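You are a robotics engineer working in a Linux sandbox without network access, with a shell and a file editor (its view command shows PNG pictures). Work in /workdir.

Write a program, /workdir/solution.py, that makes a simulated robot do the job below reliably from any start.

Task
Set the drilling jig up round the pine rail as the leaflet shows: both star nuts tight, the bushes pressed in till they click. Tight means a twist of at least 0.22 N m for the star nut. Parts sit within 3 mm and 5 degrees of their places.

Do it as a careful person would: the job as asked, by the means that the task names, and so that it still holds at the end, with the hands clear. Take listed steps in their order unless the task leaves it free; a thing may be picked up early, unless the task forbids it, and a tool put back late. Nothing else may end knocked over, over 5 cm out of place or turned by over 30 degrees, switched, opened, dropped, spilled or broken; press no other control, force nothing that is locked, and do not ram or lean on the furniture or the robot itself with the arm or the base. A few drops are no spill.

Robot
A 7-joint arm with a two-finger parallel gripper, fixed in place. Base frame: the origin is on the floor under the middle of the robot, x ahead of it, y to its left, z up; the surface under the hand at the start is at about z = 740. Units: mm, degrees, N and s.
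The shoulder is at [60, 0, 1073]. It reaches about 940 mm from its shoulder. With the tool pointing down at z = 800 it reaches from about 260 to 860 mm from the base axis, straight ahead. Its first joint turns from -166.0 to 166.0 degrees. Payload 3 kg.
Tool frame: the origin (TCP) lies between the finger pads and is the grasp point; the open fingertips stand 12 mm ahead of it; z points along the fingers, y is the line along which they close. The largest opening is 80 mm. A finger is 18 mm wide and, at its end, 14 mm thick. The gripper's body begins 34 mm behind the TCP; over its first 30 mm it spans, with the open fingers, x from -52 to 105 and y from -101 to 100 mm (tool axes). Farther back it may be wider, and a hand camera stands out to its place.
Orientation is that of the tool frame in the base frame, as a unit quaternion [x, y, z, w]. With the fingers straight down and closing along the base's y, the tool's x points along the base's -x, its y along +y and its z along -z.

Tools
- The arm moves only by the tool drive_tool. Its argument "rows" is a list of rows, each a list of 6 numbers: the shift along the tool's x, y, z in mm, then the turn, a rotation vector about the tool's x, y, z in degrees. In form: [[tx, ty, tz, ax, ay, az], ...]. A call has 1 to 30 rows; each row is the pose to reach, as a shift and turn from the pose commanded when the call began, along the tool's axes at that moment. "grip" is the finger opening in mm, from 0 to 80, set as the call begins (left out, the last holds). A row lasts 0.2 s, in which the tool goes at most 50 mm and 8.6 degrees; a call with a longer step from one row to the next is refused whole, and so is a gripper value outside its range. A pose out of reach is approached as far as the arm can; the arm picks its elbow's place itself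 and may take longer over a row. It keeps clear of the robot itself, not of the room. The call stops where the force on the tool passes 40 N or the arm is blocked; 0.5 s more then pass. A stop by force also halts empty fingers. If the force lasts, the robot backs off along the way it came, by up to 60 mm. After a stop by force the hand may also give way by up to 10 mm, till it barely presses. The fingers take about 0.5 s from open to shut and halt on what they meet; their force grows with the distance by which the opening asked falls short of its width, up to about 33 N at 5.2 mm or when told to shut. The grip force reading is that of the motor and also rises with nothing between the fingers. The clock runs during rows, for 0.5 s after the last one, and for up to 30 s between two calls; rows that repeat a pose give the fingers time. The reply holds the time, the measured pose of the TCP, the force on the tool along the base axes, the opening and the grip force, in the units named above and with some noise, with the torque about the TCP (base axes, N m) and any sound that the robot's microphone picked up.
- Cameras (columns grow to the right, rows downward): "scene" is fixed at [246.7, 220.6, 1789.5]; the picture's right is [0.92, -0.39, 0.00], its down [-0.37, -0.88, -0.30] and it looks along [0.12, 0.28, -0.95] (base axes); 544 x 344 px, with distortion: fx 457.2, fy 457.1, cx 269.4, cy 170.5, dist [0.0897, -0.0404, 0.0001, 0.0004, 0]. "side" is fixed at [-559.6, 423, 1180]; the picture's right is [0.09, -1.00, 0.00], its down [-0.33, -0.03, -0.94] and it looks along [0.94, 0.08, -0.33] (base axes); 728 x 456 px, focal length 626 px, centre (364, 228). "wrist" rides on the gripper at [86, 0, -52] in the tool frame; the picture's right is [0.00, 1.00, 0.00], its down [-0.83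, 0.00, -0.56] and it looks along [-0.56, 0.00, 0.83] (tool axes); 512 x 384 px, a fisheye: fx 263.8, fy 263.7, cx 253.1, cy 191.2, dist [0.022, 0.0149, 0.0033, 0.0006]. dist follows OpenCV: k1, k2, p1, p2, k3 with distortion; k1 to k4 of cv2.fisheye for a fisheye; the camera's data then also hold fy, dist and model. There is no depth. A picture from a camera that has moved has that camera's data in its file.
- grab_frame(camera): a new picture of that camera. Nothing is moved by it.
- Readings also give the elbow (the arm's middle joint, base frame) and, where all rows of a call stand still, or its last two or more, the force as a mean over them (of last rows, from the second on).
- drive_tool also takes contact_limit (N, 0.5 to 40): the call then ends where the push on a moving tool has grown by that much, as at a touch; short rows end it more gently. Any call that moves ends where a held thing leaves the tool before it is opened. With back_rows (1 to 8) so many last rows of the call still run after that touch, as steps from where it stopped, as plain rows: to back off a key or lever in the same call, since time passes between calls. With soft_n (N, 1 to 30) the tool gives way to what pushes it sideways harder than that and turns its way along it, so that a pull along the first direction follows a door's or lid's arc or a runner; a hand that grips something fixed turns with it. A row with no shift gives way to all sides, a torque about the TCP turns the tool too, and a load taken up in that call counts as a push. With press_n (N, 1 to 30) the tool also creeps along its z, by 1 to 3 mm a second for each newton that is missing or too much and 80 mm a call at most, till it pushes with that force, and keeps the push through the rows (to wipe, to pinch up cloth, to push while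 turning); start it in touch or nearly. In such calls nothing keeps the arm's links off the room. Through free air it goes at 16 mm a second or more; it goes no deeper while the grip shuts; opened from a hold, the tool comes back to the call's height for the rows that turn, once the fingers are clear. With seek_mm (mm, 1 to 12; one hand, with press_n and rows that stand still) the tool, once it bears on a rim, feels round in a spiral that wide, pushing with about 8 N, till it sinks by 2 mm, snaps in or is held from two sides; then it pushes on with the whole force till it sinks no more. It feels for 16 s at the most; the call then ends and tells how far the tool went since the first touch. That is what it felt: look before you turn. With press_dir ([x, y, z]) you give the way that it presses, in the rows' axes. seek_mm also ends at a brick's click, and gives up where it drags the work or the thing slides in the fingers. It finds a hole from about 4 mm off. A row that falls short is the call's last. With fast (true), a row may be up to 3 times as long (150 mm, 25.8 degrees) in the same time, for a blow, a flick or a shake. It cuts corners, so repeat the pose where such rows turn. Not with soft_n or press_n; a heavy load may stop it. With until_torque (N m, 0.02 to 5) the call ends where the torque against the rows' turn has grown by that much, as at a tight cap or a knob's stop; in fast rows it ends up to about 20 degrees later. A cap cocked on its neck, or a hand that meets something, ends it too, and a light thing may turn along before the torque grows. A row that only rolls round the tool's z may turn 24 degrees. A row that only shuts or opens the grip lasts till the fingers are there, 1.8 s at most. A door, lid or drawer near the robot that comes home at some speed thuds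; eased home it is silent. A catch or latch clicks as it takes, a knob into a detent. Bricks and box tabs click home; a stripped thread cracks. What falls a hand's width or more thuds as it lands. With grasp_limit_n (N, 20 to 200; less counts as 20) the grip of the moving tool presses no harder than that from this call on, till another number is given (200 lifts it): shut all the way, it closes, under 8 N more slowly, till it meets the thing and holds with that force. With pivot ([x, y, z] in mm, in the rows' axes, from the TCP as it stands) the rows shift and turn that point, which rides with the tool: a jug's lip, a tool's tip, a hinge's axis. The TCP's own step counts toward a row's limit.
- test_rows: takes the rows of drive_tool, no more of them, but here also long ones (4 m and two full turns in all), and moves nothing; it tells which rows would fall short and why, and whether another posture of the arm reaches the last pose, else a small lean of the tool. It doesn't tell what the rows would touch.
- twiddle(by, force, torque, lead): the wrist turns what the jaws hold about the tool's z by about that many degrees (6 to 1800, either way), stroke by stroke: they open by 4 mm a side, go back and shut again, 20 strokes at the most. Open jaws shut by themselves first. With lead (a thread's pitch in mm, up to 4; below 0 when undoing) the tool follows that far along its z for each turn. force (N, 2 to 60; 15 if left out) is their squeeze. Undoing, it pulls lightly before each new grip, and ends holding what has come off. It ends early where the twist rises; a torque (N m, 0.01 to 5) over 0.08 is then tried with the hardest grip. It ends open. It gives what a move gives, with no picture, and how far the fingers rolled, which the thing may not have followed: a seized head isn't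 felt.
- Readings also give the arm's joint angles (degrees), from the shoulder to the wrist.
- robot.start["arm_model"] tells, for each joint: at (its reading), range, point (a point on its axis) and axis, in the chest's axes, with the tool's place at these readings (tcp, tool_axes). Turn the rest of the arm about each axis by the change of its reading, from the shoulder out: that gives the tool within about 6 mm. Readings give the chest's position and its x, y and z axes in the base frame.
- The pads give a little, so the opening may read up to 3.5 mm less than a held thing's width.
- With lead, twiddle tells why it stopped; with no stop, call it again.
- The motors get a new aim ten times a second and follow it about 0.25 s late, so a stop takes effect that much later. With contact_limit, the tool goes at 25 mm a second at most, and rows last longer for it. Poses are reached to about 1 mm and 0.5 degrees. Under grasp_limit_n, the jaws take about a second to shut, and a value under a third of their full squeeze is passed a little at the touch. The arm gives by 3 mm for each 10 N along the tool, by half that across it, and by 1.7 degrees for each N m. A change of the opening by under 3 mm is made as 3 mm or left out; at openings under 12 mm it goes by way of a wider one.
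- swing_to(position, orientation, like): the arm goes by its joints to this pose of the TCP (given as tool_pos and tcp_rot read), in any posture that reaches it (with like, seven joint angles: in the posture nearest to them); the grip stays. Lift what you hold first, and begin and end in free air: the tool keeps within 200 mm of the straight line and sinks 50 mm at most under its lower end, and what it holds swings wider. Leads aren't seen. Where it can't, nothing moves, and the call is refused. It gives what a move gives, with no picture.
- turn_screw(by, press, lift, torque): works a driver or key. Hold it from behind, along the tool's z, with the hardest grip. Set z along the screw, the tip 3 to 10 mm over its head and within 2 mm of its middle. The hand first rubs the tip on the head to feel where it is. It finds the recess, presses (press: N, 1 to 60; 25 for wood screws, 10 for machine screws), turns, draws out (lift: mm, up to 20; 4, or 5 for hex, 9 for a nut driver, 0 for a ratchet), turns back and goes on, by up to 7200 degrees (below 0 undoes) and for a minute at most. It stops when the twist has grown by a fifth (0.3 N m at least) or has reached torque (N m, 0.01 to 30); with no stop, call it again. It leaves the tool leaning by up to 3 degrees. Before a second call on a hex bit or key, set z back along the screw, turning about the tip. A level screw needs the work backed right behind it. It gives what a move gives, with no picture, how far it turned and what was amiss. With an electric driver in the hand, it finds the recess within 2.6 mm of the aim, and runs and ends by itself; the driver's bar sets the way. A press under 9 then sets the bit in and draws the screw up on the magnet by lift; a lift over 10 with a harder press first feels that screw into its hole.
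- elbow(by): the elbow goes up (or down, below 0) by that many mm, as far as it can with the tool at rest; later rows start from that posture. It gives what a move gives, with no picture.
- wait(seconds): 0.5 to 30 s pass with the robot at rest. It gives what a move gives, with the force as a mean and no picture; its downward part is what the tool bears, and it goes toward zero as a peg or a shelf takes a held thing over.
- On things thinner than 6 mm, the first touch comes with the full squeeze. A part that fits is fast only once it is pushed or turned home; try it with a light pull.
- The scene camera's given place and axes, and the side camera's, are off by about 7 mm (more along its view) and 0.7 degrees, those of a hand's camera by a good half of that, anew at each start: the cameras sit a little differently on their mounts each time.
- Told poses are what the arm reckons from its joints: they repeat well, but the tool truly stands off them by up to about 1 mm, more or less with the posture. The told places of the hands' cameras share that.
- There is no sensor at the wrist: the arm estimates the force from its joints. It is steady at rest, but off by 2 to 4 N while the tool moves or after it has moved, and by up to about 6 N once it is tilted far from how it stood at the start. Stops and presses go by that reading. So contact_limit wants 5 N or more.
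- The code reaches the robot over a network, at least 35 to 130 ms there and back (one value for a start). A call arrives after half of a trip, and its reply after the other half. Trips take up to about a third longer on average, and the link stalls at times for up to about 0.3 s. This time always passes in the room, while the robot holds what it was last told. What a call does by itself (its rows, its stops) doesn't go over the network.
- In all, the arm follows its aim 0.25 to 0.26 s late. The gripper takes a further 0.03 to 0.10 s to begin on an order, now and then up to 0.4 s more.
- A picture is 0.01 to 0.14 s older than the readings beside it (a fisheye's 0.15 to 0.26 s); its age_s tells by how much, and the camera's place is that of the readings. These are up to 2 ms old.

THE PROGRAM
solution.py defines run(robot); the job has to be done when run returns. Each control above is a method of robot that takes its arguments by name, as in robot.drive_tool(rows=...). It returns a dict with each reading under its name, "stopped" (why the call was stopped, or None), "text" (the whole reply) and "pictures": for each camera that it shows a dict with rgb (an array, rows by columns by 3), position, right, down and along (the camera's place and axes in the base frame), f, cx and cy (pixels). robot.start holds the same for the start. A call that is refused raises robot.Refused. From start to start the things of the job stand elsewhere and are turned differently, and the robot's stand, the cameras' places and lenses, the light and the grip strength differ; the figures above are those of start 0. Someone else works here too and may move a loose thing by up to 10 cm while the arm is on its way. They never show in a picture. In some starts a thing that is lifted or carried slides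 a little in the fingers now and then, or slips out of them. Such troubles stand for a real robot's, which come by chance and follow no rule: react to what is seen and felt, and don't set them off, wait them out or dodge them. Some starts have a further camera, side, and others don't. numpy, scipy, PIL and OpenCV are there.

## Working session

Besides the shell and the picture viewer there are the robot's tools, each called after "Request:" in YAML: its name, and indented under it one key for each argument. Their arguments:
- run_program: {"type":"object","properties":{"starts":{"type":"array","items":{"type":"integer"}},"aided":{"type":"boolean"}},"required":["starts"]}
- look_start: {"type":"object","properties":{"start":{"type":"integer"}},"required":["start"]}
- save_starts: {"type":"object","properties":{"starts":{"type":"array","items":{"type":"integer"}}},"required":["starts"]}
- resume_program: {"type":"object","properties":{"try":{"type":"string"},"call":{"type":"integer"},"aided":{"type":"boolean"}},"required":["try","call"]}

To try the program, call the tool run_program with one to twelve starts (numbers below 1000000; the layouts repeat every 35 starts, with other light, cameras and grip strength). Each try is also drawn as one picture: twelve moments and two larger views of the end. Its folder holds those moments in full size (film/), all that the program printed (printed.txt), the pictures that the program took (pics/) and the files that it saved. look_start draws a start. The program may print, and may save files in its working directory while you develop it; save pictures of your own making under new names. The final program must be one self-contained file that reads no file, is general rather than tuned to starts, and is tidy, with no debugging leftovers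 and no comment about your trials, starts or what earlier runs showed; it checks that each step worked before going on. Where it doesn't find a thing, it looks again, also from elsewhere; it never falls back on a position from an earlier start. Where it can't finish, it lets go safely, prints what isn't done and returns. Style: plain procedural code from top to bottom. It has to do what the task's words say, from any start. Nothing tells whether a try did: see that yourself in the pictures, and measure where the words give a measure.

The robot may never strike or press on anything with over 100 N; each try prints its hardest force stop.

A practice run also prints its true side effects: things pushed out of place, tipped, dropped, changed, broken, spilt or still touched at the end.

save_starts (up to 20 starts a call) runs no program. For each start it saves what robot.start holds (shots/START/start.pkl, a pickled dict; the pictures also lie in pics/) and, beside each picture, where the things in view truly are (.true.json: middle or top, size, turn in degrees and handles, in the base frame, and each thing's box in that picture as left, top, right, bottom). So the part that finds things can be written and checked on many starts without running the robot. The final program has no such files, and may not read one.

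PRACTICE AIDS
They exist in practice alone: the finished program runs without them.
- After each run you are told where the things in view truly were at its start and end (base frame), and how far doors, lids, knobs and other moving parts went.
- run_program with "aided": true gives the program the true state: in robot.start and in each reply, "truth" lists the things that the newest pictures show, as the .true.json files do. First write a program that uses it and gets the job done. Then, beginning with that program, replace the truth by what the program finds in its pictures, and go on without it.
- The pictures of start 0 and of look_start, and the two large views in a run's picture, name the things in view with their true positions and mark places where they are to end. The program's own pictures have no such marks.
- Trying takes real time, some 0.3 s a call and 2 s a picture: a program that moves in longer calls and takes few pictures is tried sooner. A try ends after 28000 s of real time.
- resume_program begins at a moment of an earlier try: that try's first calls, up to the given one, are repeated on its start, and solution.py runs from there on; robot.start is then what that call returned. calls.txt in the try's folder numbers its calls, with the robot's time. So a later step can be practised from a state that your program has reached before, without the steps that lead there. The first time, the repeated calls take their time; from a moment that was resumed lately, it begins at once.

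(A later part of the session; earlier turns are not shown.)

```bash
cd /workdir && cat src/e_move.py src/f_sight.py
```

```text
# ---------------------------------------------------------------- the arm

STRETCHED = 33.0  # the least bend of the elbow that is planned with


def hand_pose(stance):
    """The tool's pose for a stance: x, y, z, the camera's heading, the fingers' lean that way, and their roll."""
    return pose(stance[:3], (0, 0, stance[3])) @ pose(turn=(stance[5], 0, 0)) @ pose(turn=(0, 180 - stance[4], 0))


def stance_of(tool):
    heading, roll = bearing(tool[:3, 1]) - 90, elevation(tool[:3, 1])
    along = (pose(turn=(-roll, 0, 0)) @ pose(turn=(0, 0, -heading)) @ tool)[:3, 2]
    return np.r_[tool[:3, 3], heading, np.degrees(np.arctan2(along[0], -along[2])), roll]


def raised(stance, rise):
    return stance + np.array([0, 0, rise, 0, 0, 0])


def here(world):
    return stance_of(world['tool'])


def azimuth(world, place):
    return bearing(np.asarray(place)[:2] - world['shoulder'][:2])


def radius(world, place):
    return np.linalg.norm(np.asarray(place)[..., :2] - world['shoulder'][:2], axis=-1)


def twist(world, stance):
    """The heading counted from the arm's direction, in the turn that the last joint can make."""
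    return wrap(stance[3] - azimuth(world, stance) - 45) + 45


def arm_chain(world, angles):
    """The tool's pose, and the points and axes of the joints, at these joint angles."""
    model, frame, points, axes = world['arm'], world['chest'], [], []
    for point, axis, change in zip(model['point'], model['axis'], np.asarray(angles) - model['at']):
        points.append(carry(frame, point))
        axes.append(frame[:3, :3] @ axis)
        link = pose(turn=np.multiply(axis, change))
        link[:3, 3] = point - link[:3, :3] @ point
        frame = frame @ link
    tool = pose(model['tcp'])
    tool[:3, :3] = np.transpose(model['tool_axes'])
    return frame @ tool, np.array(points), np.array(axes)


def posture(world, stance):
    """Joint angles that reach a stance with the elbow up and room to spare, or None."""
    goal = hand_pose(stance)
    aside = np.radians(twist(world, stance))
    angles = np.array([azimuth(world, stance), 35, 0, 100, 0, 45 - stance[4] * np.cos(aside), -np.degrees(aside)])
    free = [0, 1, 3, 4, 5, 6]
    for count in range(25):
        tool, points, axes = arm_chain(world, angles)
        miss = np.r_[goal[:3, 3] - tool[:3, 3], 300 * cv2.Rodrigues(goal[:3, :3] @ tool[:3, :3].T)[0].ravel()]
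        if np.linalg.norm(miss) < 0.5:
            low, high = np.transpose(world['arm']['range'])
            inside = np.all(angles > low + 5) and np.all(angles < high - 5) and abs(angles[4]) < 110
            return angles if inside else None
        if count > 7 and angles[3] == STRETCHED:
            return None
        slopes = np.c_[np.cross(axes, tool[:3, 3] - points), 300 * axes][free].T
        step = np.degrees(np.linalg.solve(slopes.T @ slopes + 30 * np.eye(6), slopes.T @ miss))
        angles[free] += step * min(1, 20 / np.abs(step).max())
        angles[3] = max(angles[3], STRETCHED)
    return None


def note(world, reply):
    """Keeps a reply's readings."""
    tool = pose(reply['tool_pos'])
    tool[:3, :3] = Rotation.from_quat(reply['tcp_rot']).as_matrix()
    world.update(reading=reply, tool=world['origin'] @ tool, opening=reply['gripper_width'])
    world['heard'] += ' ' + str(reply.get('heard', ''))
    return reply


def drive(world, poses, **options):
    """One call of the arm through these poses of the tool."""
    back = inverse(world['tool'])
    rows = [[round(float(value), 3) for value in np.r_[(back @ goal)[:3, 3], turn_of(back @ goal)]] for goal in poses]
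    return note(world, world['robot'].drive_tool(rows=rows, **options))


def stand(world, rows=2, **options):
    return drive(world, [world['tool']] * rows, **options)


def leg(world, start, end, pace):
    """The stances on a straight line to an end, a row apart."""
    change = end - start
    change[3] = wrap(azimuth(world, end) - azimuth(world, start)) + twist(world, end) - twist(world, start)
    count = int(max(np.linalg.norm(change[:3]) / pace, np.abs(change[3:]).sum() / 7)) + 1
    return [start + change * (k + 1) / count for k in range(count)]


def glide(world, stances, pace=35, ease=True, **options):
    """Moves through stances on straight lines, easing into each or only the last. Tells whether the tool got there."""
    path = [here(world)]
    for stance in stances:
        path += leg(world, path[-1], stance, pace)
        if ease or stance is stances[-1]:
            path.insert(-1, 0.7 * path[-1] + 0.3 * path[-2])
    path = path[1:] + path[-1:]
    for first in range(0, len(path), 30):
        poses = [hand_pose(stance) for stance in path[first:first + 30]]
        if drive(world, poses, **options)['stopped'] or gap(world, poses[-1]) > 20:
            return False
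    return gap(world, poses[-1]) < 4


def gap(world, goal):
    """How far the tool stands from a pose, a degree counting as a millimetre."""
    miss = inverse(world['tool']) @ goal
    return max(np.linalg.norm(miss[:3, 3]), np.linalg.norm(turn_of(miss)))


def tidy_elbow(world, most=15):
    """Brings the elbow back over the line from shoulder to wrist, where it has wandered off to a side."""
    wrist = arm_chain(world, world['reading']['joint angles'])[1][5] - world['shoulder']
    elbow = carry(world['origin'], world['reading']['elbow']) - world['shoulder']
    side = unit(np.cross(wrist, [0, 0, 1]))
    if abs(np.degrees(np.arctan2(elbow @ side, elbow @ unit(np.cross(side, wrist))))) > most:
        note(world, world['robot'].elbow(by=150))


def look(world):
    """A settled picture of the hand camera."""
    picture = world['robot'].grab_frame(camera='wrist')['pictures']['wrist']
    return make_view(world, picture, world['opening'])


def rebase(world, frame, views=()):
    """Makes a pose the frame that everything is reckoned in from now on."""
    for keeper, key in [(world, 'origin'), (world, 'chest'), (world, 'tool')] + [(view, 'tool') for view in views]:
        keeper[key] = inverse(frame) @ keeper[key]
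    world['shoulder'] = carry(world['chest'], world['arm']['point'][1])


def begin(robot):
    """What the program knows of the robot and the room, filled in as it goes."""
    start = robot.start
    picture = start['pictures']['wrist']
    world = {'robot': robot, 'arm': {key: np.array(value, float) for key, value in start['arm_model'].items()},
             'origin': np.eye(4), 'chest': pose(start['chest position']), 'heard': '',
             'lens': {key: picture[key] for key in ('f', 'fy', 'cx', 'cy', 'dist')},
             'fixed': [], 'fitted': [], 'loose': [], 'held': None, 'dropped': set(), 'recent': [], 'felt': [],
             'plate_fell': False, 'plate_wrong': False}
    world['chest'][:3, :3] = np.transpose(start['chest axes'])
    world['rays'] = pixel_rays(world['lens'], picture['rgb'].shape)
    note(world, start)
    world['mount'] = world['told_mount'] = inverse(world['tool']) @ told_camera(picture)
    rebase(world, pose((0, 0, TABLE_HEIGHT)))
    return world


# ---------------------------------------------------------------- seeing what lies on the table

CORNER, EXTENT, CELL = np.array([-700, -480]), np.array([1400, 1000]), 4
GROUND = np.dstack(np.meshgrid(*[np.arange(c, c + e, CELL, dtype=float) for c, e in zip(CORNER, EXTENT)]))
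COOL = np.array([-0.45, -0.44, 0.89])  # weighs the logarithms of red, green and blue into a bluish tint


def disc(reach):
    return cv2.getStructuringElement(cv2.MORPH_ELLIPSE, (2 * reach + 1, 2 * reach + 1))


def read_map(chart, points, cell=1):
    """A map's values under these points."""
    index = np.clip((points[..., :2] - CORNER) / cell + 0.5, 0, np.array(chart.shape[::-1]) - 1).astype(int)
    return chart[index[..., 1], index[..., 0]]


def clearances(heights, points):
    """How far these points stand over a map of heights."""
    return points[..., 2] - read_map(heights, points)


def solids(world, but=None):
    """The shape, pose and colour of all that is known to stand on the table."""
    parts = [thing for thing in world['fitted'] + world['loose'] if thing is not but]
    return world['fixed'] + [(PARTS[t['kind']]['shape'], t['pose'], PARTS[t['kind']]['colour']) for t in parts]


def relief(known):
    """A map, at a millimetre a cell, of how high these solids stand."""
    heights = np.zeros(EXTENT[::-1], np.float32)
    for shape, frame, _ in known:
        for piece in shape:
            if piece.get('hole'):
                continue
            piece = dict(piece, radius=piece['radius'] + piece['lobes']) if 'lobes' in piece else piece
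            points = carry(frame, shape_points([piece]))[:, :2] - CORNER
            low, high = np.clip([points.min(0) - 3, points.max(0) + 4], 0, EXTENT).astype(int)
            x, y = np.meshgrid(np.arange(low[0], high[0]), np.arange(low[1], high[1]))
            eye = np.r_[(low + high) / 2 + CORNER, 1e6]
            tops = 1e6 * (1 - entry([piece], frame, eye, np.dstack([x + CORNER[0], y + CORNER[1], 0 * x])))
            heights[y, x] = np.maximum(heights[y, x], tops)
    return heights


def log_colours(view):
    return np.log(cv2.GaussianBlur(view['image'], (0, 0), 0.9) + 4)


def clear_pixels(world, view):
    """The pixels of a view that lie in the lens's circle and past the fingers."""
    if 'clear' not in view:
        rows, columns = view['image'].shape[:2]
        hidden = entry(finger_shape(view['opening']), np.eye(4), world['mount'][:3, 3],
                       carry(world['mount'], world['rays']), 1.0) < np.inf
        view['clear'] = in_frame(view, np.dstack(np.meshgrid(np.arange(columns), np.arange(rows))), 0) & ~hidden
    return view['clear']


def colour_masks(world, view):
    """Sorts a view's pixels by how their colour differs from the table's."""
    if 'masks' not in view:
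        change = log_colours(view) - world['table']
        red, blue, light = change[..., 0] - change[..., 1], change[..., 2] - change[..., 1], change.max(2)
        cool, warm, dark = change @ COOL, 0.55 * red - 0.83 * blue, light < -0.9
        masks = {'red': (red > 0.5) & (light > -1.2),
                 'yellow': (blue < -0.36) & (blue < -1.5 * red) & (light > -1.3),
                 'blue': (cool > 0.45) & (light > -1.2),
                 'black': dark & (red < 0.5) & (cool < 0.45) | (light < -1.3),
                 'wood': (warm > 0.065) & (blue > -0.36) & (red < 0.3) & ~dark,
                 'grey': (cool > 0.055) & (cool < 0.45) & ~dark,
                 'steel': (cool > 0.095) & (cool < 0.4) & ~dark,
                 'table': (cool < 0.045) & (warm < 0.06) & (np.abs(red) < 0.07) & (light > -0.6)}
        clear = clear_pixels(world, view)
        view['masks'] = {name: cv2.morphologyEx((mask & clear).astype(np.uint8), cv2.MORPH_OPEN, disc(1))
                         for name, mask in masks.items()}
    return view['masks']


def from_above(world, view, image, height=0.0):
    """An image of a view, laid out on a level at this height, and which cells of that level the view shows."""
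    points = np.dstack([GROUND, np.full(GROUND.shape[:2], height)])
    pixels = project(world['lens'], carry(inverse(camera_of(world, view)), points))
    clear = sample(clear_pixels(world, view).astype(np.uint8), pixels, cv2.INTER_NEAREST) > 0
    return sample(image, pixels, cv2.INTER_NEAREST), clear & in_frame(view, pixels, 1)


def best_rectangle(evidence, length, width, yaws):
    """Where on a map a rectangle is best filled and its surround emptiest: a score up to 1, and the pose."""
    steps = np.arange(-70, 71) * CELL
    best = (-1.0, np.eye(4))
    for yaw in yaws:
        local = np.dstack(np.meshgrid(steps, steps)) @ pose(turn=(0, 0, yaw))[:2, :2]
        beyond = (np.abs(local) - (length / 2, width / 2)).max(2)
        inside, around = beyond < 0, (beyond >= 0) & (beyond < 24)
        kernel = inside / inside.sum() - around / around.sum()
        scores = cv2.filter2D(evidence.astype(np.float32), -1, kernel / 2, borderType=cv2.BORDER_CONSTANT)
        if scores.max() > best[0]:
            best = (scores.max(), pose((*GROUND.reshape(-1, 2)[scores.argmax()], 0), (0, 0, yaw)))
    return best


def covers_of(view, known):
    return hand_cover(view) + [(shape, frame) for shape, frame, _ in known]


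def box_round(world, view, kind, frame, margin):
    """The corners of the box that a part fills in a view, with a margin in pixels."""
    pixels = project(world['lens'], carry(inverse(camera_of(world, view)) @ frame, POINTS[kind]))
    return np.array([pixels.min(0) - margin, pixels.max(0) + margin])


def patch_of(world, view, box, known, alike=()):
    """Pixels on a grid over a box, a point on the ray of each, and how far along that ray a thing can show.

    Nothing can be made out in front of solids whose colour is alike.
    """
    rows, columns = view['image'].shape[:2]
    step = 1 + int(np.sqrt(np.prod(box[1] - box[0])) / 55)
    low, high = np.maximum(box[0], 0).astype(int), np.minimum(box[1], (columns, rows)).astype(int)
    pixels = np.s_[low[1]:max(high[1], low[1]):step, low[0]:max(high[0], low[0]):step]
    camera = camera_of(world, view)
    points = carry(camera, world['rays'][pixels])
    sight = np.where(clear_pixels(world, view)[pixels], 1e4, 0)
    for shape, frame, tint in known:
        depth = entry(shape, frame, camera[:3, 3], points, 1.5 if tint in alike else 0)
        sight = np.where(depth < np.inf, 0, sight) if tint in alike else np.minimum(sight, depth + 3)
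    return pixels, points, sight


def blends(colour):
    """The colours that a part of this colour is lost against."""
    return (colour, 'print', 'deck') if colour == 'grey' else (colour, 'print')


def on_level(eye, points, height):
    """Where the lines from an eye through points meet a level."""
    return eye + (points - eye) * (height - eye[2]) / np.minimum(points[..., 2:] - eye[2], -1e-3)


def blobs(world, view, mask, alike):
    """The patches of a mask that lie over the table and that no fixed solid of a colour alike explains."""
    camera = camera_of(world, view)
    where = np.nonzero(mask)
    points = carry(camera, world['rays'][where])
    keep = read_map(world['top'], on_level(camera[:3, 3], points, DECK), CELL) > 0
    for shape, frame, tint in solids(dict(world, loose=[])):
        if tint in alike:
            keep[keep] = entry(shape, frame, camera[:3, 3], points[keep], 1.5) == np.inf
    mask = np.zeros_like(mask)
    mask[where] = keep
    mask = cv2.morphologyEx(mask, cv2.MORPH_OPEN, disc(1))
    return [cv2.drawContours(np.zeros_like(mask), [outline], 0, 1, cv2.FILLED)
            for outline in cv2.findContours(mask, cv2.RETR_EXTERNAL, cv2.CHAIN_APPROX_SIMPLE)[0]
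            if cv2.contourArea(outline) > 40]


def overlap(kind, frame, eye, points, sight, blob):
    """How well a part's silhouette and a blob agree, and the silhouette."""
    shown = entry(PARTS[kind]['shape'], frame, eye, points) < sight
    return (shown & blob).sum() / max((shown | blob).sum(), 1), shown


def guesses(kind, eye, points, sight, blob, heights):
    """The ways in which a part could lie and make this blob, each with its overlap."""
    for level in np.unique(np.rint(read_map(heights, on_level(eye, points[blob], 30)).tolist() + [0])):
        if level > 60:
            break
        for rest in PARTS[kind]['rests']:
            half = middle(kind, resting(kind, rest, 0, (0, 0, 0)))[2]
            spots = on_level(eye, points, level + half)[..., :2]
            centre = spots[blob].mean(0)
            spread, axes = np.linalg.eigh(np.cov(spots[blob].T))
            if not 0.35 < 3.5 * np.sqrt(spread[1]) / SIZE[kind].max() < 2.5:
                continue
            if kind in ROUND and rest % 180 == 0:
                yaws = (0, 20, 40) if kind == 'nut' else (0,)
            else:
                yaws = bearing(axes[:, 1]) + np.arange(0, 360 if kind in HEADED else 180, 22.5)
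            for yaw in yaws[:1] if kind in LONG else yaws:
                place = centre.copy()
                for _ in range(3):
                    frame = resting(kind, rest, yaw, (*place, level))
                    score, shown = overlap(kind, frame, eye, points, sight, blob)
                    if score < 0.2:
                        break
                    place += centre - spots[shown].mean(0)
                under = read_map(heights, carry(frame, POINTS[kind] * (0.8, 0.8, 1)))
                if np.any(np.abs(under - level) < 1.5) and np.mean(under > level + 1.5) < 0.25:
                    yield score, kind, frame


def tumbled_guesses(kind, eye, points, sight, blob):
    """The ways in which a part could lean on something and make this blob, each with its overlap."""
    rays = unit(points - eye)
    aim = unit(rays[blob].mean(0))
    along = bearing(np.linalg.eigh(np.cov(on_level(eye, points[blob], 30)[:, :2].T))[1][:, 1])
    if kind in ROUND:
        turns = range(0, 360, 24), [0], range(15, 180 if kind in HEADED else 91, 15)
    elif kind in LONG:
        turns = along + np.array([-6, 0, 6]), range(-24, 25, 8), range(-75, 91, 15)
    else:
        turns = along + np.arange(0, 180, 30), range(-80, 81, 20), range(-60, 91, 30)
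    for yaw, pitch, roll in itertools.product(*turns):
        frame = pose(turn=(0, 0, yaw)) @ pose(turn=(0, pitch, 0)) @ pose(turn=(roll, 0, 0))
        line = on_level(eye, eye + aim, 45) - eye
        for _ in range(4):
            frame[:3, 3] += eye + line - middle(kind, frame)
            score, shown = overlap(kind, frame, eye, points, sight, blob)
            if score < 0.15:
                break
            reach = np.linalg.norm(line) * np.sqrt(shown.sum() / blob.sum())
            line = reach * unit(unit(line) + aim - unit(rays[shown].mean(0)))
        if -5 < lowest(kind, frame) < STUD_TOP:
            yield score, kind, frame


def part_in_sight(world, view, kind, frame, known, alike=()):
    """The share of a part that lies in a view, is not hidden and does not blend with what is behind it."""
    camera = camera_of(world, view)
    points = carry(frame, POINTS[kind])
    shown = in_frame(view, project(world['lens'], carry(inverse(camera), points)), 3)
    shown &= entry(*hand_cover(view)[0], camera[:3, 3], points, 1.5) > 1
    for shape, cover_frame, tint in known:
        depth = entry(shape, cover_frame, camera[:3, 3], points, -1.0)
        shown &= depth > (1e3 if tint in alike and tint != 'print' else 0.99)
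    return shown.mean()


def refine(world, views, kind, frame, known, free):
    """Lays a guess on the edges of views, keeping it level unless it is free. Returns the pose and the share met."""
    spread = [4, 4, 4, 10, 10, 12] if free else [4, 4, 12]
    step = 0.8 + np.linalg.norm(middle(kind, frame) - camera_of(world, views[-1])[:3, 3]) / 250

    def placing(numbers):
        return nudged(kind, frame, *(np.split(numbers, 2) if free else (np.r_[numbers[:2], 0], (0, 0, numbers[2]))))
    sights = [(view, PARTS[kind]['shape'], placing, covers_of(view, known)) for view in views]
    numbers, share = fit_edges(world, sights, spread, [8, 5, 5, 3, 2, 2] if free else [5, 3, 2, 2], step)
    return placing(numbers), share


def explain(world, view, mask, kinds, known, heights, alike):
    """The part that best explains a blob, with its pose, a score up to 1, its distance and its share in sight."""
    eye = camera_of(world, view)[:3, 3]
    left, top, wide, high = cv2.boundingRect(mask)
    box = np.array([[left, top], [left + wide, top + high]]) + np.outer(SIDES, [4 + 0.4 * max(wide, high)] * 2)
    pixels, points, sight = patch_of(world, view, box, known, alike)
    blob = mask[pixels] > 0
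    if blob.sum() < 12:
        return None
    lying = [option for kind in kinds for option in guesses(kind, eye, points, sight, blob, heights)]
    earlier = [(overlap(thing['kind'], thing['pose'], eye, points, sight, blob)[0] + 0.03, thing['kind'], thing['pose'])
               for thing in world['loose'] if thing['kind'] in kinds]
    lying = sorted(lying + earlier, key=lambda option: -option[0])
    slid = [(score, kind, frame @ pose((along, 0, 0))) for score, kind, frame in lying[:1] if kind in LONG
            for along in (-12, -8, -4, 4, 8, 12)]
    options = [option + (False,) for option in lying[:4] + [o for o in lying if o[2][2, 2] > 0.95][:1] + slid
               if option[0] > max(0.45, lying[0][0] - 0.2)]
    for kind in world['dropped'] & set(kinds):
        if read_map(heights, on_level(eye, points, 15)).any():
            leaning = sorted(tumbled_guesses(kind, eye, points, sight, blob), key=lambda option: -option[0])
            options += [option + (True,) for option in leaning[:10] + earlier + lying[:2] if option[0] > 0.45]
    things = []
    for _, kind, frame, free in options:
        frame, share = refine(world, world['recent'] if kind in world['dropped'] else [view], kind, frame, known, free)
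        score = 0.55 * overlap(kind, frame, eye, points, sight, blob)[0] + 0.45 * share + 0.02 * (frame[2, 2] > 0.95)
        if free:
            score -= 0.03 + max(0, np.mean(clearances(heights, carry(frame, POINTS[kind])) < -3) - 0.05)
        if kind == 'sleeve' and frame[2, 2] < 0.95:
            score -= max(0, 0.4 - (colour_share(world, view, kind, frame, known, 'steel') or 0))
        things.append({'kind': kind, 'pose': frame, 'score': score,
                       'distance': np.linalg.norm(middle(kind, frame) - eye),
                       'shown': part_in_sight(world, view, kind, frame, known, alike)})
    return max(things, key=lambda thing: thing['score'], default=None)


def crispness(slopes, pixels, normals):
    """For each edge point, from -1 to 1, how clearly an image with these slopes changes across it and not along it."""
    slope = sample(slopes, pixels).reshape(pixels.shape[:-1] + (2, -1))
    across, along = (np.sqrt(np.mean(np.sum(slope * way[..., None], -2) ** 2, -1))
                     for way in (normals, normals[:, ::-1] * (1, -1)))
    return np.clip((across - 2 * along) / 0.015, -1, 1)


def sleeve_on_deck(world, view, known, heights):
    """The likeliest sleeve on the deck, which is as grey as it is, going by the edges that nothing else explains."""
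    camera, covers = camera_of(world, view), covers_of(view, known)
    slopes = np.dstack(np.gradient(log_colours(view).mean(2))[::-1]) * colour_masks(world, view)['grey'][..., None]
    for shape, frame, _ in known:
        for pixel in seen_edges(world, view, shape, frame, covers, 1.0)[1]:
            cv2.circle(slopes, tuple(int(value) for value in pixel + 0.5), 3, (0, 0), cv2.FILLED)
    shifts = np.array(list(itertools.product(np.arange(-12, 13, 1.5), np.arange(-12, 13, 1.5), [0])))
    options = []
    for x, y, turn in itertools.product(range(-138, 139, 25), range(-50, 51, 25), range(-15, 180, 15)):
        frame = resting('sleeve', 90 * (turn >= 0), max(turn, 0), (x, y, DECK))
        points, _, normals, _ = seen_edges(world, view, PARTS['sleeve']['shape'], frame, hand_cover(view), 3)
        if len(points) > 25 and np.linalg.norm(frame[:3, 3] - camera[:3, 3]) < 300:
            placed = carry(frame, points) + shifts[:, None]
            pixels = project(world['lens'], carry(inverse(camera), placed))
            scores = crispness(slopes, pixels, normals) - (clearances(heights, placed) < -2)
            options.append((scores.mean(1).max(), pose(shifts[scores.mean(1).argmax()]) @ frame))
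    things = []
    for score, frame in sorted(options, key=lambda option: -option[0])[:3]:
        frame, share = refine(world, world['recent'], 'sleeve', frame, known, False)
        core = carry(frame, POINTS['sleeve'] * (0.7, 0.7, 0.8) + (0, 0, 3))
        if clearances(heights, core).min() > -3:
            things.append({'kind': 'sleeve', 'pose': frame, 'score': 0.7 * share + 0.3 * min(share, 1.4 * score),
                           'distance': np.linalg.norm(middle('sleeve', frame) - camera[:3, 3]),
                           'shown': part_in_sight(world, view, 'sleeve', frame, known)})
    return best_of([(thing['score'], thing) for thing in things if thing['score'] > 0.76])


def missing(world, kind):
    return PARTS[kind]['count'] - sum(thing['kind'] == kind for thing in world['fitted'])


def place_of(thing):
    return middle(thing['kind'], thing['pose'])


def by_jig(thing, margin):
    """Whether a part lies over the base, or within a margin of it."""
    return np.all(np.abs(carry(thing['pose'], POINTS[thing['kind']])[:, :2]) < BASE[0]['half'] + margin, axis=1).any()


def same_part(one, other):
    length, width, _ = SIZE[one['kind']]
    return (PARTS[one['kind']]['colour'] == PARTS[other['kind']]['colour']
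            and np.linalg.norm(place_of(one) - place_of(other)) < 0.7 * width + 0.2 * length)


def spot(world, view):
    """The loose parts that a view shows."""
    wanted = [kind for kind in PARTS if missing(world, kind)]
    found = []
    for colour in sorted({PARTS[kind]['colour'] for kind in wanted}):
        kinds = [kind for kind in wanted if PARTS[kind]['colour'] == colour]
        sure = [thing for thing in world['loose'] if thing['kind'] not in kinds and thing['score'] > 0.85]
        known = solids(dict(world, loose=sure))
        heights = relief(known)
        found += [explain(world, view, blob, kinds, known, heights, blends(colour))
                  for name in (('grey', 'steel') if colour == 'grey' else (colour,))
                  for blob in blobs(world, view, colour_masks(world, view)[name], blends(colour))]
        if colour == 'grey' and 'sleeve' in world['dropped']:
            found.append(sleeve_on_deck(world, view, known, heights))
    found = [thing for thing in found if thing and thing['score'] > 0.62 and thing['shown'] > 0.5
             and read_map(world['ours'], place_of(thing), CELL)]
    return [thing for thing in found if thing is max((t for t in found if same_part(t, thing)), key=merit)]


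def merit(thing):
    """How far a sighting can be trusted."""
    return thing['score'] + 0.2 * thing['shown'] - thing['distance'] / 2000


def colour_share(world, view, kind, frame, known, colour=None):
    """How much of a part at this pose shows the part's colour, or None where little of it is in sight."""
    camera = camera_of(world, view)
    if part_in_sight(world, view, kind, frame, known) < 0.5:
        return None
    pixels, points, sight = patch_of(world, view, box_round(world, view, kind, frame, 1), known)
    depth = entry(PARTS[kind]['shape'], frame, camera[:3, 3], points)
    if np.sum(depth < sight) < max(20, 0.5 * np.sum(depth < np.inf)):
        return None
    return colour_masks(world, view)[colour or PARTS[kind]['colour']][pixels][depth < sight].mean()


def forget(world, thing):
    world['loose'] = [other for other in world['loose'] if other is not thing]


def candidates(world, kind):
    return sorted((thing for thing in world['loose'] if thing['kind'] == kind), key=merit, reverse=True)


def take_in(world, view):
    """Brings the list of loose parts up to date with a view. Returns the parts that the view shows."""
    world['recent'] = world['recent'][-2:] + [view]
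    for thing in world['loose']:
        share = colour_share(world, view, thing['kind'], thing['pose'], solids(world, thing))
        if share is not None and share < (0.1 if thing['kind'] == 'sleeve' else 0.3):
            forget(world, thing)
    seen = []
    for new in spot(world, view):
        same = [thing for thing in world['loose'] if same_part(thing, new)]
        lead = 0.3 if new['distance'] < 220 else 0.03
        best = max(same + [new], key=lambda thing: merit(thing) + lead * (thing is new))
        for thing in same:
            forget(world, thing)
        world['loose'].append(best)
        seen.append(best)
    for kind in PARTS:
        for thing in candidates(world, kind)[missing(world, kind):]:
            if thing['score'] < 0.85 or not missing(world, kind):
                forget(world, thing)
    return seen
```

```bash
cd /workdir && cat src/g_survey.py src/h_plan.py
```

```text
# ---------------------------------------------------------------- finding the jig, the leaflet and the parts

SURVEY = [(-290, -200), (-290, 30), (0, 30), (280, 30), (280, -200), (0, -200)]
CLOSE_UPS = [((0, -120, 180), 90, 0), ((-110, 0, 180), 10, 0), ((0, -20, 210), 90, -28),
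             ((110, 0, 180), 170, 0), ((30, 110, 180), 250, 0)]
FINGER_PADS = [slab(0, s * 44.9, 18, 9, -5.8, 8.8) for s in SIDES]  # as they show at the widest opening
WORK_HALF_LENGTH = 510.0  # the jig's parts are laid out within this distance of its middle


def camera_stance(world, place, heading, lean):
    """The stance that puts the camera at a place."""
    stance = np.array([0, 0, 0, heading, lean, 0.0])
    stance[:3] = place - carry(hand_pose(stance), world['mount'][:3, 3])
    return stance


def look_from(world, place, heading, leans):
    """A view from high up, looking as steeply down as the arm can."""
    stances = [camera_stance(world, place, heading, lean) for lean in leans]
    glide(world, [next((stance for stance in stances if posture(world, stance) is not None), stances[-1])], grip=80)
    tidy_elbow(world)
    return look(world)


def find_base(world):
    """Looks round the table for the jig's base, first where the room's camera aims, and reckons from it."""
    scene = carry(world['origin'], [world['robot'].start['pictures']['scene'][key] for key in ('position', 'along')])
    aim = on_level(scene[0], scene[0] + scene[1] - world['origin'][:3, 3], 0)
    first = float(np.clip(azimuth(world, aim), -100, 100))
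    for direction in [d for d in first + np.array([0, -25, 25, 60, 100, -60, -100, -140, 140]) if abs(d) < 150]:
        ahead = bearing(world['chest'][:3, 0])
        now = wrap(azimuth(world, here(world)) - ahead)
        arc = np.radians(ahead + np.linspace(now, direction, 2 + int(abs(direction - now) / 40))[1:])
        glide(world, [np.r_[world['shoulder'][:2] + 430 * np.array([np.cos(a), np.sin(a)]), 340, np.degrees(a), -15, 0]
                      for a in arc], grip=80)
        tidy_elbow(world)
        rebase(world, pose((*world['shoulder'][:2], 0), (0, 0, ahead + direction - 90)) @ pose((0, 580, 0)))
        view = look(world)
        colours, shown = from_above(world, view, log_colours(view))
        world['table'] = np.median(colours[shown & np.all(np.abs(GROUND) < (330, 200), axis=2)], axis=0)
        grey, shown = from_above(world, view, colour_masks(world, view)['grey'], DECK)
        score, frame = best_rectangle(shown * (2.0 * grey - 1), 300, 130, range(-88, 90, 3))
        if score > 0.65:
            rebase(world, frame)
            return True
    return False


def place_camera(world, fingers):
    """Finds where the camera sits on the hand, from where the open fingers show."""
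    fits = []
    for start in itertools.product(range(-15, 16, 3), repeat=3):
        sight = (fingers, FINGER_PADS, lambda numbers: pose(-numbers - start), [])
        numbers, share = fit_edges(world, [sight], [4, 4, 4], [4, 3, 2])
        fits.append((share, numbers + start))
    world['mount'] = pose(best_of(fits)) @ world['mount']


def calibrate(world, far, near):
    """Fits the base's pose and the camera's mount to views from all round. Tells how well they then agree."""
    image = np.median([view['image'] for view in far + near], axis=0).astype(np.float32)
    fingers = dict(far[0], image=image, tool=np.eye(4), grain=0.08 * np.median(image))
    place_camera(world, fingers)

    def remount(numbers):
        return inverse(pose(numbers[:3], numbers[3:6]))

    def base_from(tool):
        return lambda numbers: tool @ remount(numbers) @ inverse(tool) @ pose(numbers[6:9], (0, 0, numbers[9]))
    for views, shape, play, reaches in ((far, BASE[:1], (0.01, 0.01), [14, 10, 7, 5, 3]),
                                        (far + near, BASE[:1], (0.1, 0.5), [12, 8, 5, 3, 2]),
                                        (near, BASE, (3, 0.5), [3, 3, 2, 2, 2, 2])):
        sights = [(view, shape, base_from(view['tool']), hand_cover(view)) for view in views]
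        sights += [(fingers, FINGER_PADS, remount, [])] * 8 * (shape is BASE)
        spread = np.r_[np.repeat(play, 3), 8, 8, 3, 2]
        numbers, _ = fit_edges(world, sights, spread, reaches, 2 if shape is BASE else 4)
        world['mount'] = inverse(remount(numbers)) @ world['mount']
        rebase(world, pose(numbers[6:9], (0, 0, numbers[9])), far + near)
    return fit_edges(world, [(view, BASE, lambda _: np.eye(4), hand_cover(view)) for view in near], [1], [2])[1]


def table_edge(profile, steps):
    """The first place, going out along a profile of tints, where the table gives way to the floor."""
    profile = median_filter(np.maximum(profile, -0.005), 41, mode='nearest')
    rise = profile[4:] - profile[:-4]
    found = np.nonzero((rise > 0.025) & (np.abs(steps[2:-2]) > 200))[0]
    return steps[2 + found[0] + rise[found[0]:found[0] + 5].argmax()] if len(found) else steps[-1]


def chart_table(world, views):
    """Takes the table's colour, and maps its top, where that is bare, and where the jig's parts may lie."""
    x, y = GROUND[..., 0], GROUND[..., 1]
    around = (np.abs(x) < 400) & (np.abs(y + 50) < 220) & ((np.abs(x) > 200) | (y < -100))
    layers = [from_above(world, view, log_colours(view)) for view in views]
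    world['table'] = np.median(np.vstack([colours[shown & around] for colours, shown in layers]), axis=0)
    tint = np.min([np.where(shown, (colours - world['table']) @ COOL, 1) for colours, shown in layers], axis=0)
    across = np.median(tint[(y[:, 0] > -280) & (y[:, 0] < -80)], axis=0)
    along = np.median(tint[:, np.abs(x[0]) < 400], axis=1)
    left, right = (table_edge(across[s * x[0] > 0][::s], x[0][s * x[0] > 0][::s]) for s in SIDES)
    front = table_edge(along[y[:, 0] < 0][::-1], y[:, 0][y[:, 0] < 0][::-1])
    world['top'] = ((x > left + 8) & (x < right - 8) & (y > front + 8)).astype(np.uint8)
    bare = np.zeros_like(world['top'])
    for view in views:
        mask, shown = from_above(world, view, cv2.erode(colour_masks(world, view)['table'], disc(1)))
        bare |= mask & shown
    world['bare'] = cv2.morphologyEx(bare, cv2.MORPH_CLOSE, disc(1))
    world['ours'] = world['top'] & ((np.abs(x) < WORK_HALF_LENGTH) | (cv2.erode(world['bare'], disc(5)) > 0))


def find_leaflet(world, views):
    """The leaflet's pose, from the table that it hides and the edges of its paper."""
    behind = world['top'] * (GROUND[..., 1] > 160) * (GROUND[..., 1] < 400)
    foot = best_rectangle((1 - 2.0 * world['bare']) * behind, LEAFLET_WIDTH, 80, range(-24, 25, 2))[1]
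    papers = []
    for view in views:
        cool = np.clip((log_colours(view) - world['table']) @ COOL, -0.01, 0.08)
        papers.append(dict(view, image=np.dstack([600 * cool] * 3).astype(np.float32), grain=3))
    fits = []
    for aside in (0, -24, 24):
        def placing(numbers):
            turned = foot @ pose((aside + numbers[0], numbers[1] - 38, 0), (0, 0, numbers[2]))
            return turned @ pose(turn=(-LEAFLET_LEAN, 0, 0))
        sights = [(view, LEAFLET_FACE, placing, hand_cover(view)) for view in papers]
        numbers, share = fit_edges(world, sights, [15, 8, 3], [12, 8, 5, 3, 2, 2], 5)
        fits.append((share, placing(numbers)))
    return best_of(fits)


def survey(world):
    """Views of the whole table round the jig."""
    glide(world, [np.r_[here(world)[:2], max(here(world)[2], 250), here(world)[3:]]])
    return [look_from(world, (x, y, 330), 90, (-22, -12, 0, 10)) for x, y in SURVEY]


def take_stock(world):
    """Measures the jig, the camera's mount, the leaflet and the loose parts. Tells whether that worked."""
    world['mount'] = world['told_mount']
    if not find_base(world):
        return False
    far = survey(world)
    near = [look_from(world, place, heading, (lean, 0)) for place, heading, lean in CLOSE_UPS]
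    if calibrate(world, far, near) < 0.75:
        return False
    chart_table(world, far)
    world['fixed'] = [(BASE[:1], np.eye(4), 'deck'), (BASE[1:] + TABS, np.eye(4), 'grey'),
                      (RACKS, np.eye(4), 'table'), (LEAFLET, find_leaflet(world, far), 'print')]
    for view in far + near:
        take_in(world, view)
    return True


# ---------------------------------------------------------------- planning the hand's way

HOUSING = [slab(0, 0, 48, 202, -66, -44), slab(0, 0, 70, 206, -130, -62), slab(-32, 0, 44, 38, -75, -35),
           slab(58, 0, 80, 38, -85, -48), slab(92, 0, 30, 38, -95, -58)]
LEANS = (0, 10, -10, 20, -20, 30, -30, 35, -38, -45)
ASKEWS = (0, 2, -2, 4, -4, 7, -7, 12, -12, 18, -18, 24, -24, 31, -31, 38, -38)  # rolls of the hand against a part
INWARD = (180, 210, 150, 240, 120, 270, 90, 315, 45, 0)  # turns from the arm's direction, the nearest to it first
TOPPLE = 33.0  # put down with this roll, a long part that stands on its edge lies over
HOVER = 60.0
WAYS_IN = [(x, y) for x in range(-220, 221, 55) for y in (-130, 130)] + [(-220, 0), (220, 0)]  # places round the jig
EASY_REACH = 745.0  # within this distance of the shoulder the fingers can point straight down
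END_GRIP = 112.0  # the plate is held this far from its middle to be turned over
RAIL_GRIP = 31.0  # the rail is held this far from its middle, so that the fingers pass between the stops
# Where along their length parts can be gripped. They are fitted with the first of these grips.
GRIP_PLACES = {'rail': (RAIL_GRIP, 0, -30, 60, -60), 'plate': (0, 30, -30, 60, -60), 'pad': (0, 7, -7)}


def hand_points(opening):
    """Points all over the hand, in the tool's frame."""
    clouds = []
    for piece in finger_shape(opening) + HOUSING:
        low, high = np.r_[piece['at'] - piece['half'], piece['low']], np.r_[piece['at'] + piece['half'], piece['high']]
        step = 4.5 if piece['high'] > -30 else 8
        grid = np.stack(np.meshgrid(*[np.linspace(a, b, 2 + int((b - a) / step)) for a, b in zip(low, high)]), -1)
        clouds.append(grid[np.any((grid == low) | (grid == high), axis=-1)])
    return np.vstack(clouds)


def clearance(heights, points):
    return clearances(heights, points).min()


def reachable(world, stance, heights):
    """Whether the arm reaches a stance with its wrist clear of everything."""
    angles = posture(world, stance)
    if angles is None:
        return False
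    _, joints, axes = arm_chain(world, angles)
    spine = joints[5] + np.outer(np.linspace(-50, 110, 5), axes[5])
    belly = np.array([(0, 0, -58), (40, 0, -42), (-40, 0, -42), (0, 40, -42), (0, -40, -42)])
    return clearance(heights, (spine[:, None] + belly).reshape(-1, 3)) > 3


def unexplained(world, heights):
    """A map of where the table has not been seen bare, though nothing is known to stand there."""
    return (cv2.erode(1 - world['bare'], disc(2)) > 0) & (cv2.dilate(heights, disc(12))[::CELL, ::CELL] == 0)


def holds(thing):
    """The ways to close the fingers on a part: heading, roll, width, grasp point, its slack, and if it fits so."""
    kind, frame = thing['kind'], thing['pose']
    part, upright = PARTS[kind], frame[2, 2] > 0.97
    point = carry(frame, (0, 0, part['hold'] if upright else part['waist']))
    if not upright:
        point[2] = max(point[2], lowest(kind, frame) + 15)
    if kind in ROUND and abs(frame[2, 2]) > 0.97:
        for heading in bearing(frame[:3, 0]) + np.arange(0, 360, 60 if kind == 'nut' else 15):
            yield heading, 0, SIZE[kind][1], point, 5, upright
        return
    across = unit(np.cross(frame[:3, 2], (0, 0, 1))) if kind in ROUND else frame[:3, 0]
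    askews = (0,) if kind in ROUND or (upright and kind == 'pad') else ASKEWS[:7] if upright else ASKEWS
    for k, closing in enumerate((across, np.cross(frame[:3, 2], across), frame[:3, 2])):
        if SIZE[kind][k] > 60 or (kind in ROUND and k == 1):
            continue
        centred = point + closing * (closing @ (place_of(thing) - point))
        for side, askew in itertools.product(SIDES, askews):
            heading, roll = bearing(side * closing) - 90, side * elevation(closing) + askew
            if abs(roll) > 27:
                continue
            if upright:
                slack = 2.1 if kind in ('pad', 'plate') else 4.5
            elif kind in LONG:
                dip = SIZE[kind][k] * abs(np.sin(np.radians(askew))) - SIZE[kind][3 - k] * np.cos(np.radians(askew))
                slack = 7 - dip / 2 - (centred[2] - place_of(thing)[2])
            else:
                top = point[2] + 5 if kind in ROUND and k == 0 else carry(frame, POINTS[kind])[:, 2].max()
                slack = max(top - centred[2] + 2, 2.1)
            back = -pose(turn=(0, 0, heading))[:3, 0]
            back = unit(frame[:3, 0] * (frame[:3, 0] @ back)) if kind in LONG else back
            shifts = GRIP_PLACES.get(kind, (0, 3, -3, 6, -6))
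            for shift in shifts:
                direct = upright and k == 1 and shift == shifts[0]
                yield heading, roll, SIZE[kind][k], centred + shift * back, slack, direct


def righting(kind, held):
    """The lean of the hand at which a held part stands the right way up, as far as a lean can do that."""
    up = held[:3, 2]
    lean = np.degrees(np.arctan2(-up[0], -up[2]))
    return lean if kind in HEADED else wrap(lean, 180)


def rest_lean(kind, held, lean):
    """The lean to put a held part down with, and how many more regrasps it will need after that."""
    wanted = righting(kind, held)
    best = np.clip(wanted, min(LEANS), max(LEANS) - 3)
    if abs(held[1, 2]) < 0.5 and abs(wanted - best) < 20:
        return best, 0
    if abs(held[1, 2]) < 0.5 and abs(wrap(wanted - lean)) > 135:
        best = max((min(LEANS), max(LEANS) - 3), key=lambda end: abs(end - lean))
        return (best, 1) if abs(best - lean) > 65 else (lean, 2)
    return np.clip(lean, min(LEANS), max(LEANS) - 3), 1


def grasp_cost(world, kind, frame, stance, direct):
    """How unhandy a grasp is: leaning, askew, off the middle, far round, or calling for further grasps."""
    held, lean = inverse(hand_pose(stance)) @ frame, stance[4]
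    askew = 0 if kind in ROUND else np.degrees(np.arccos(min(1, np.abs(held[1, :3]).max())))
    cost = (0.8 * abs(lean) * (frame[2, 2] > 0.97) + 9 * askew
            + 0.3 * np.linalg.norm(stance[:2] - middle(kind, frame)[:2])
            + 0.05 * abs(twist(world, stance) - 30) + 0.1 * min(abs(wrap(stance[3] - here(world)[3])), 30))
    if direct:
        return cost
    put, regrasps = rest_lean(kind, held, lean)
    return cost + 100 + 80 * regrasps + (0.5 * abs(lean) if regrasps else abs(righting(kind, held) - put))


def plan_grasp(world, thing):
    """The handiest grasp of a part that the arm reaches and that touches nothing else."""
    kind = thing['kind']
    heights = relief(solids(world))
    others = relief(solids(world, thing))
    charts = {margin: np.maximum(heights, cv2.dilate(others, disc(margin))) for margin in (2, 7)}
    unknown = unexplained(world, heights)
    poses = [thing['pose']]
    if kind in ROUND and kind not in HEADED and thing['pose'][2, 2] < 0.97:
        poses.append(nudged(kind, thing['pose'], 0, 180 * thing['pose'][:3, 0]))
    options = []
    for frame, lean in itertools.product(poses, LEANS):
        for heading, roll, width, point, slack, direct in holds(dict(thing, pose=frame)):
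            stance, direct = np.r_[point, heading, lean, roll], direct and lean == 0
            cost = grasp_cost(world, kind, frame, stance, direct)
            options += [{'cost': cost + 3 * abs(18 - spare), 'stance': stance, 'pose': frame, 'margin': margin,
                         'opening': min(80, round(width + spare)), 'width': width, 'slack': slack, 'direct': direct}
                        for margin, spare in ((7, 18), (2, 10), (2, 7), (2, 35))]
    hands = {opening: hand_points(opening) for opening in {option['opening'] for option in options}}
    best, leaning = None, kind not in ROUND and np.abs(thing['pose'][2, :3]).max() < 0.97
    for option in sorted(options, key=lambda option: option['cost']):
        if best and option['cost'] > best['cost']:
            break
        points = carry(hand_pose(option['stance']), hands[option['opening']])
        rise = max(0.0, 1 - clearance(charts[option['margin']], points))
        short = max(0.0, rise - option['slack'])
        option['cost'] += 4 * rise + 40 * short + 150 * read_map(unknown, points, CELL).mean()
        option['stance'] = raised(option['stance'], rise)
        if short <= 4 * leaning and (not best or option['cost'] < best['cost']) \
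                and clearance(others, carry(hand_pose(option['stance']), hands[round(option['width'] + 7)])) > 0 \
                and reachable(world, option['stance'], charts[7]):
            best = option
    return best


def on_edge(held):
    """Whether a long part is held by its faces, so that it has to be laid over when it is put down."""
    return held['kind'] in LONG and abs(held['pose'][1, 2]) > 0.7


def rest_stances(world, lean):
    """The stances that put the held part down on bare table within easy reach, the handiest first."""
    kind, held = world['held']['kind'], world['held']['pose']
    heights = cv2.dilate(relief(solids(world)), disc(10))
    crowded = cv2.dilate(heights[::CELL, ::CELL], disc(6)) > 0
    free = (cv2.erode(world['bare'] & world['top'], disc(9), borderValue=0) > 0) & ~crowded
    hand = hand_points(world['opening'] + 16)
    spots = GROUND[::5, ::5][free[::5, ::5] & (radius(world, GROUND[::5, ::5]) < EASY_REACH)]
    costs = np.abs(radius(world, spots) - 660) + 0.4 * np.linalg.norm(spots - here(world)[:2], axis=1)
    costs += 0.5 * np.maximum(spots[:, 1] - 100, 0) + np.maximum(np.abs(spots[:, 0]) - 360, 0)
    roll = TOPPLE * np.sign(held[1, 2]) * on_edge(world['held'])
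    turns = (90, 60, 120, -90) if abs(held[1, 2]) > 0.7 else (0, 180, 30, -30, 150, 60, -60, 90, -90)
    for (least, most), turn in itertools.product(((0, 250), (250, np.inf)), turns):
        taken = []
        for place in [spots[k] for k in np.argsort(costs) if least <= costs[k] < most]:
            stance = np.r_[place, 0, azimuth(world, place) + turn, lean, roll]
            part, points = carry(hand_pose(stance) @ held, POINTS[kind]), carry(hand_pose(stance), hand)
            stance[2] = max(-part[:, 2].min(), 1 - points[:, 2].min())
            if all(np.linalg.norm(place - other) > 70 for other in taken) and read_map(free, part, CELL).all() \
                    and clearance(heights, points + (0, 0, stance[2])) > 0.5 and reachable(world, stance, heights):
                taken.append(place)
                yield stance


def plan_rest(world, lean):
    """A stance that puts the held part down where the next grasp of it will do the most good, or None."""
    held, options = world['held'], []
    for stance in itertools.islice(rest_stances(world, lean), 12):
        frame = hand_pose(stance) @ held['pose']
        thing = {'kind': held['kind'], 'pose': pose((0, 0, -lowest(held['kind'], frame))) @ frame}
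        grasp = plan_grasp(dict(world, loose=world['loose'] + [thing]), thing)
        if grasp and grasp['cost'] < (40 if abs(frame[2, 2]) > 0.9 else 175):
            return stance
        options.append((-grasp['cost'] if grasp else -np.inf, stance))
    return best_of(options)


def plan_swing(world):
    """A stance that lays the held plate down, and a way that hangs it by one end and lays it over. Or None."""
    heights, hand = cv2.dilate(relief(solids(world)), disc(10)), hand_points(56)
    half = SIZE['plate'][0] / 2
    arm = half + END_GRIP
    swing = [(-END_GRIP, 0, 0)] + [(-END_GRIP, arm + 40, lean) for lean in (0, 50, 0)]
    swing += [(arm * np.sin(angle) - half, arm * np.cos(angle), 0) for angle in np.radians(range(15, 91, 15))]
    for stance in rest_stances(world, 0):
        centre = middle('plate', hand_pose(stance) @ world['held']['pose'])
        strip = pose((*centre[:2], PARTS['plate']['hold']), (0, 0, stance[3]))
        way = [np.r_[carry(strip, (along, 0, rise)), stance[3], lean, 0] for along, rise, lean in swing]
        if all(clearance(heights, carry(hand_pose(s), hand)) > 0 and reachable(world, s, heights) for s in way):
            return stance, way
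    return None


def push_stances(thing, direction, way, walls):
    """The stances with the shut fingertips low behind a part, from which they can push it along a way."""
    outline, hand = carry(thing['pose'], POINTS[thing['kind']]), hand_points(0)
    ahead, aside = pose(turn=(0, 0, direction))[:2, :2].T
    rear = outline[:, :2] @ ahead
    end = outline[rear < rear.min() + 0.25 * np.ptp(rear)].mean(0)
    for lean, turn, off in itertools.product((0, 15, -15), (90, -90, 0, 180), (0, 2.5, -2.5, 5, -5, 8, -8)):
        stance = np.r_[0, 0, 0, direction + turn, lean, 0.0]
        points = carry(hand_pose(stance), hand)
        fingers = points[points[:, 2] < points[:, 2].min() + np.ptp(outline[:, 2])]
        stance[:2] = ((rear.min() - 5 - (fingers[:, :2] @ ahead).max()) * ahead
                      + (end[:2] @ aside + off - (fingers[:, :2] @ aside).mean()) * aside)
        stance[2] = 3 - clearance(walls, (points + stance[:3] + way).reshape(-1, 3))
        if stance[2] + fingers[:, 2].min() < end[2] + 2:
            yield raised(stance, max(0, end[2] - 8 - stance[2] - fingers[:, 2].min()))


def drag_stances(world, thing, walls):
    """The stances with the shut fingertips on top of a part, from which they can drag it."""
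    top, hand = np.r_[place_of(thing)[:2], carry(thing['pose'], POINTS[thing['kind']])[:, 2].max()], hand_points(0)
    headings = np.r_[azimuth(world, top) + np.array([0, 25, -25, 55, -55, 180]), 0, 90, 180, 270]
    offsets = (0, 0, 0), (0, 9, 0), (0, -9, 0), (-8, 0, 0), (8, 0, 0)
    for off, lean, heading in itertools.product(offsets, LEANS, headings):
        stance = np.r_[0, 0, 0, heading, lean, 0.0]
        points = carry(hand_pose(stance), hand)
        stance[:3] = carry(pose(top, (0, 0, heading)), off) - points[points[:, 2] < points[:, 2].min() + 0.5].mean(0)
        if clearance(walls, points + stance[:3]) > 1 and reachable(world, stance, walls):
            yield stance


def plan_slide(world, thing):
    """How the shut fingertips can slide a part to where it can be gripped: stance, shift, and whether they push."""
    heights, others = relief(solids(world)), relief(solids(world, thing))
    walls, bumps = cv2.dilate(others, disc(3)), others * (others == heights)
    unsafe = unexplained(world, heights) | (world['top'] == 0)
    outline = carry(thing['pose'], POINTS[thing['kind']] * (0.9, 0.9, 1))
    outward = azimuth(world, place_of(thing))
    lengthwise = [bearing(thing['pose'][:3, 0]) + turn for turn in (0, 180)] * (thing['kind'] in LONG) + [180, 0]
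    near = list(itertools.product((45, 75, 110), lengthwise + [outward + turn for turn in INWARD]))
    far = list(itertools.product((150, 190, 230), lengthwise))
    tops, hand, drag = list(drag_stances(world, thing, walls))[:30], hand_points(0), None
    for distance, direction in far + near if thing['kind'] in LONG and by_jig(thing, 20) else near + far:
        shift = distance * pose(turn=(0, 0, direction))[:3, 0]
        way = np.linspace(0, 1, 2 + distance // 10)[:, None, None] * shift
        swept = (outline + way[1:]).reshape(-1, 3)
        moved = dict(thing, pose=pose(shift) @ thing['pose'])
        after = dict(world, loose=[moved if other is thing else other for other in world['loose']])
        if clearance(bumps, swept) < min(0, outline[:, 2].min()) - 1.5 or read_map(unsafe, swept, CELL).mean() > 0.02:
            continue
        pushes = ((stance, shift, True) for stance in push_stances(thing, direction, way, walls))
        drags = ((stance, shift, False) for stance in ([] if drag else tops)
                 if clearance(walls, carry(hand_pose(stance), hand) + way) > 1)
        plan = next((plan for plan in itertools.chain(pushes, drags) if reachable(world, plan[0], walls)
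                     and reachable(world, plan[0] + np.r_[shift, 0, 0, 0], walls)), None)
        if plan and plan_grasp(after, moved):
            if plan[2]:
                return plan
            drag = plan
    return drag


def high_route(world, goal, points):
    """The stances of a way over all that stands between the hand and a goal."""
    start, heights = here(world), cv2.dilate(relief(solids(world)), disc(12))
    routes = []
    for level in (0, 100, 120, 150, 190, 240, 300):
        ends = [raised(stance, max(0, level - stance[2])) for stance in (start, goal)]
        between = np.r_[(start[:2] + goal[:2]) * (0.35, 0) + (0, -60), max(ends[0][2], ends[1][2]), 120, 0, 0]
        routes += [(level, ends), (level + 75, [ends[0], between, ends[1]])]
    for _, route in sorted(routes, key=lambda item: item[0]):
        rows = [row for a, b in zip(route, route[1:]) for row in leg(world, a, b, 15)]
        if all(clearance(heights, carry(hand_pose(row), points)) > 12 for row in rows) \
                and all(reachable(world, row, heights) for row in rows[3:-2:5]):
            break
    return route


def low_route(world, goal, points):
    """The stances of a way that keeps a held part low and off the jig, so that it cannot fall far. Or None."""
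    start, end = (raised(stance, -stance[2]) for stance in (here(world), goal))
    heights = np.maximum(cv2.dilate(relief(solids(world)), disc(8)), SIZE['sleeve'][2])
    routes = []
    for corner, place in itertools.product(([], [(-220, -120)], [(220, -120)]), [(start + end)[:2] / 2] + WAYS_IN):
        stances = [start] + [np.r_[xy, end[2:]] for xy in corner + [place]] + [end]
        rows = np.array([start] + [row for a, b in zip(stances, stances[1:]) for row in leg(world, a, b, 20)])
        needs = np.array([10 - clearance(heights, carry(hand_pose(row), points)) for row in rows])
        needs[[0, -1]] = np.maximum(needs[[0, -1]], (here(world)[2], goal[2]))
        apart = np.abs(np.arange(len(rows)) - np.arange(len(rows))[:, None])
        rows[:, 2] = np.max(needs - np.maximum(18 * apart - 8, 0), axis=1)
        over_jig = (np.abs(rows[:, 0]) < 190) & (rows[:, 1] > -100)
        routes.append((np.sum(rows[:, 2] ** 4 * (1 + 4 * over_jig)), rows))
    for _, rows in sorted(routes, key=lambda item: item[0])[:20]:
        if all(reachable(world, row, heights) for row in rows[2:-1:3]):
            return list(rows)
    return None


def travel(world, goal, grip=None):
    """Takes the hand, and what it holds, past all that stands in the way to a stance."""
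    held, points = world['held'], hand_points(max(world['opening'], grip or 0))[::2]
    if held:
        points = np.vstack([points] + [carry(held['pose'], POINTS[held['kind']] * (1, wide, 1)) for wide in (0, 1)])
    low = held and low_route(world, goal, points)
    route = low or high_route(world, goal, points)
    route = [stance for stance, last in zip(route + [goal], [here(world)] + route) if np.abs(stance - last).max() > 0.5]
    arrived = glide(world, route or [goal], ease=not low, **({} if grip is None else {'grip': grip}))
    if not world['reading']['stopped']:
        tidy_elbow(world)
        arrived = arrived or glide(world, [goal])
    return arrived
```

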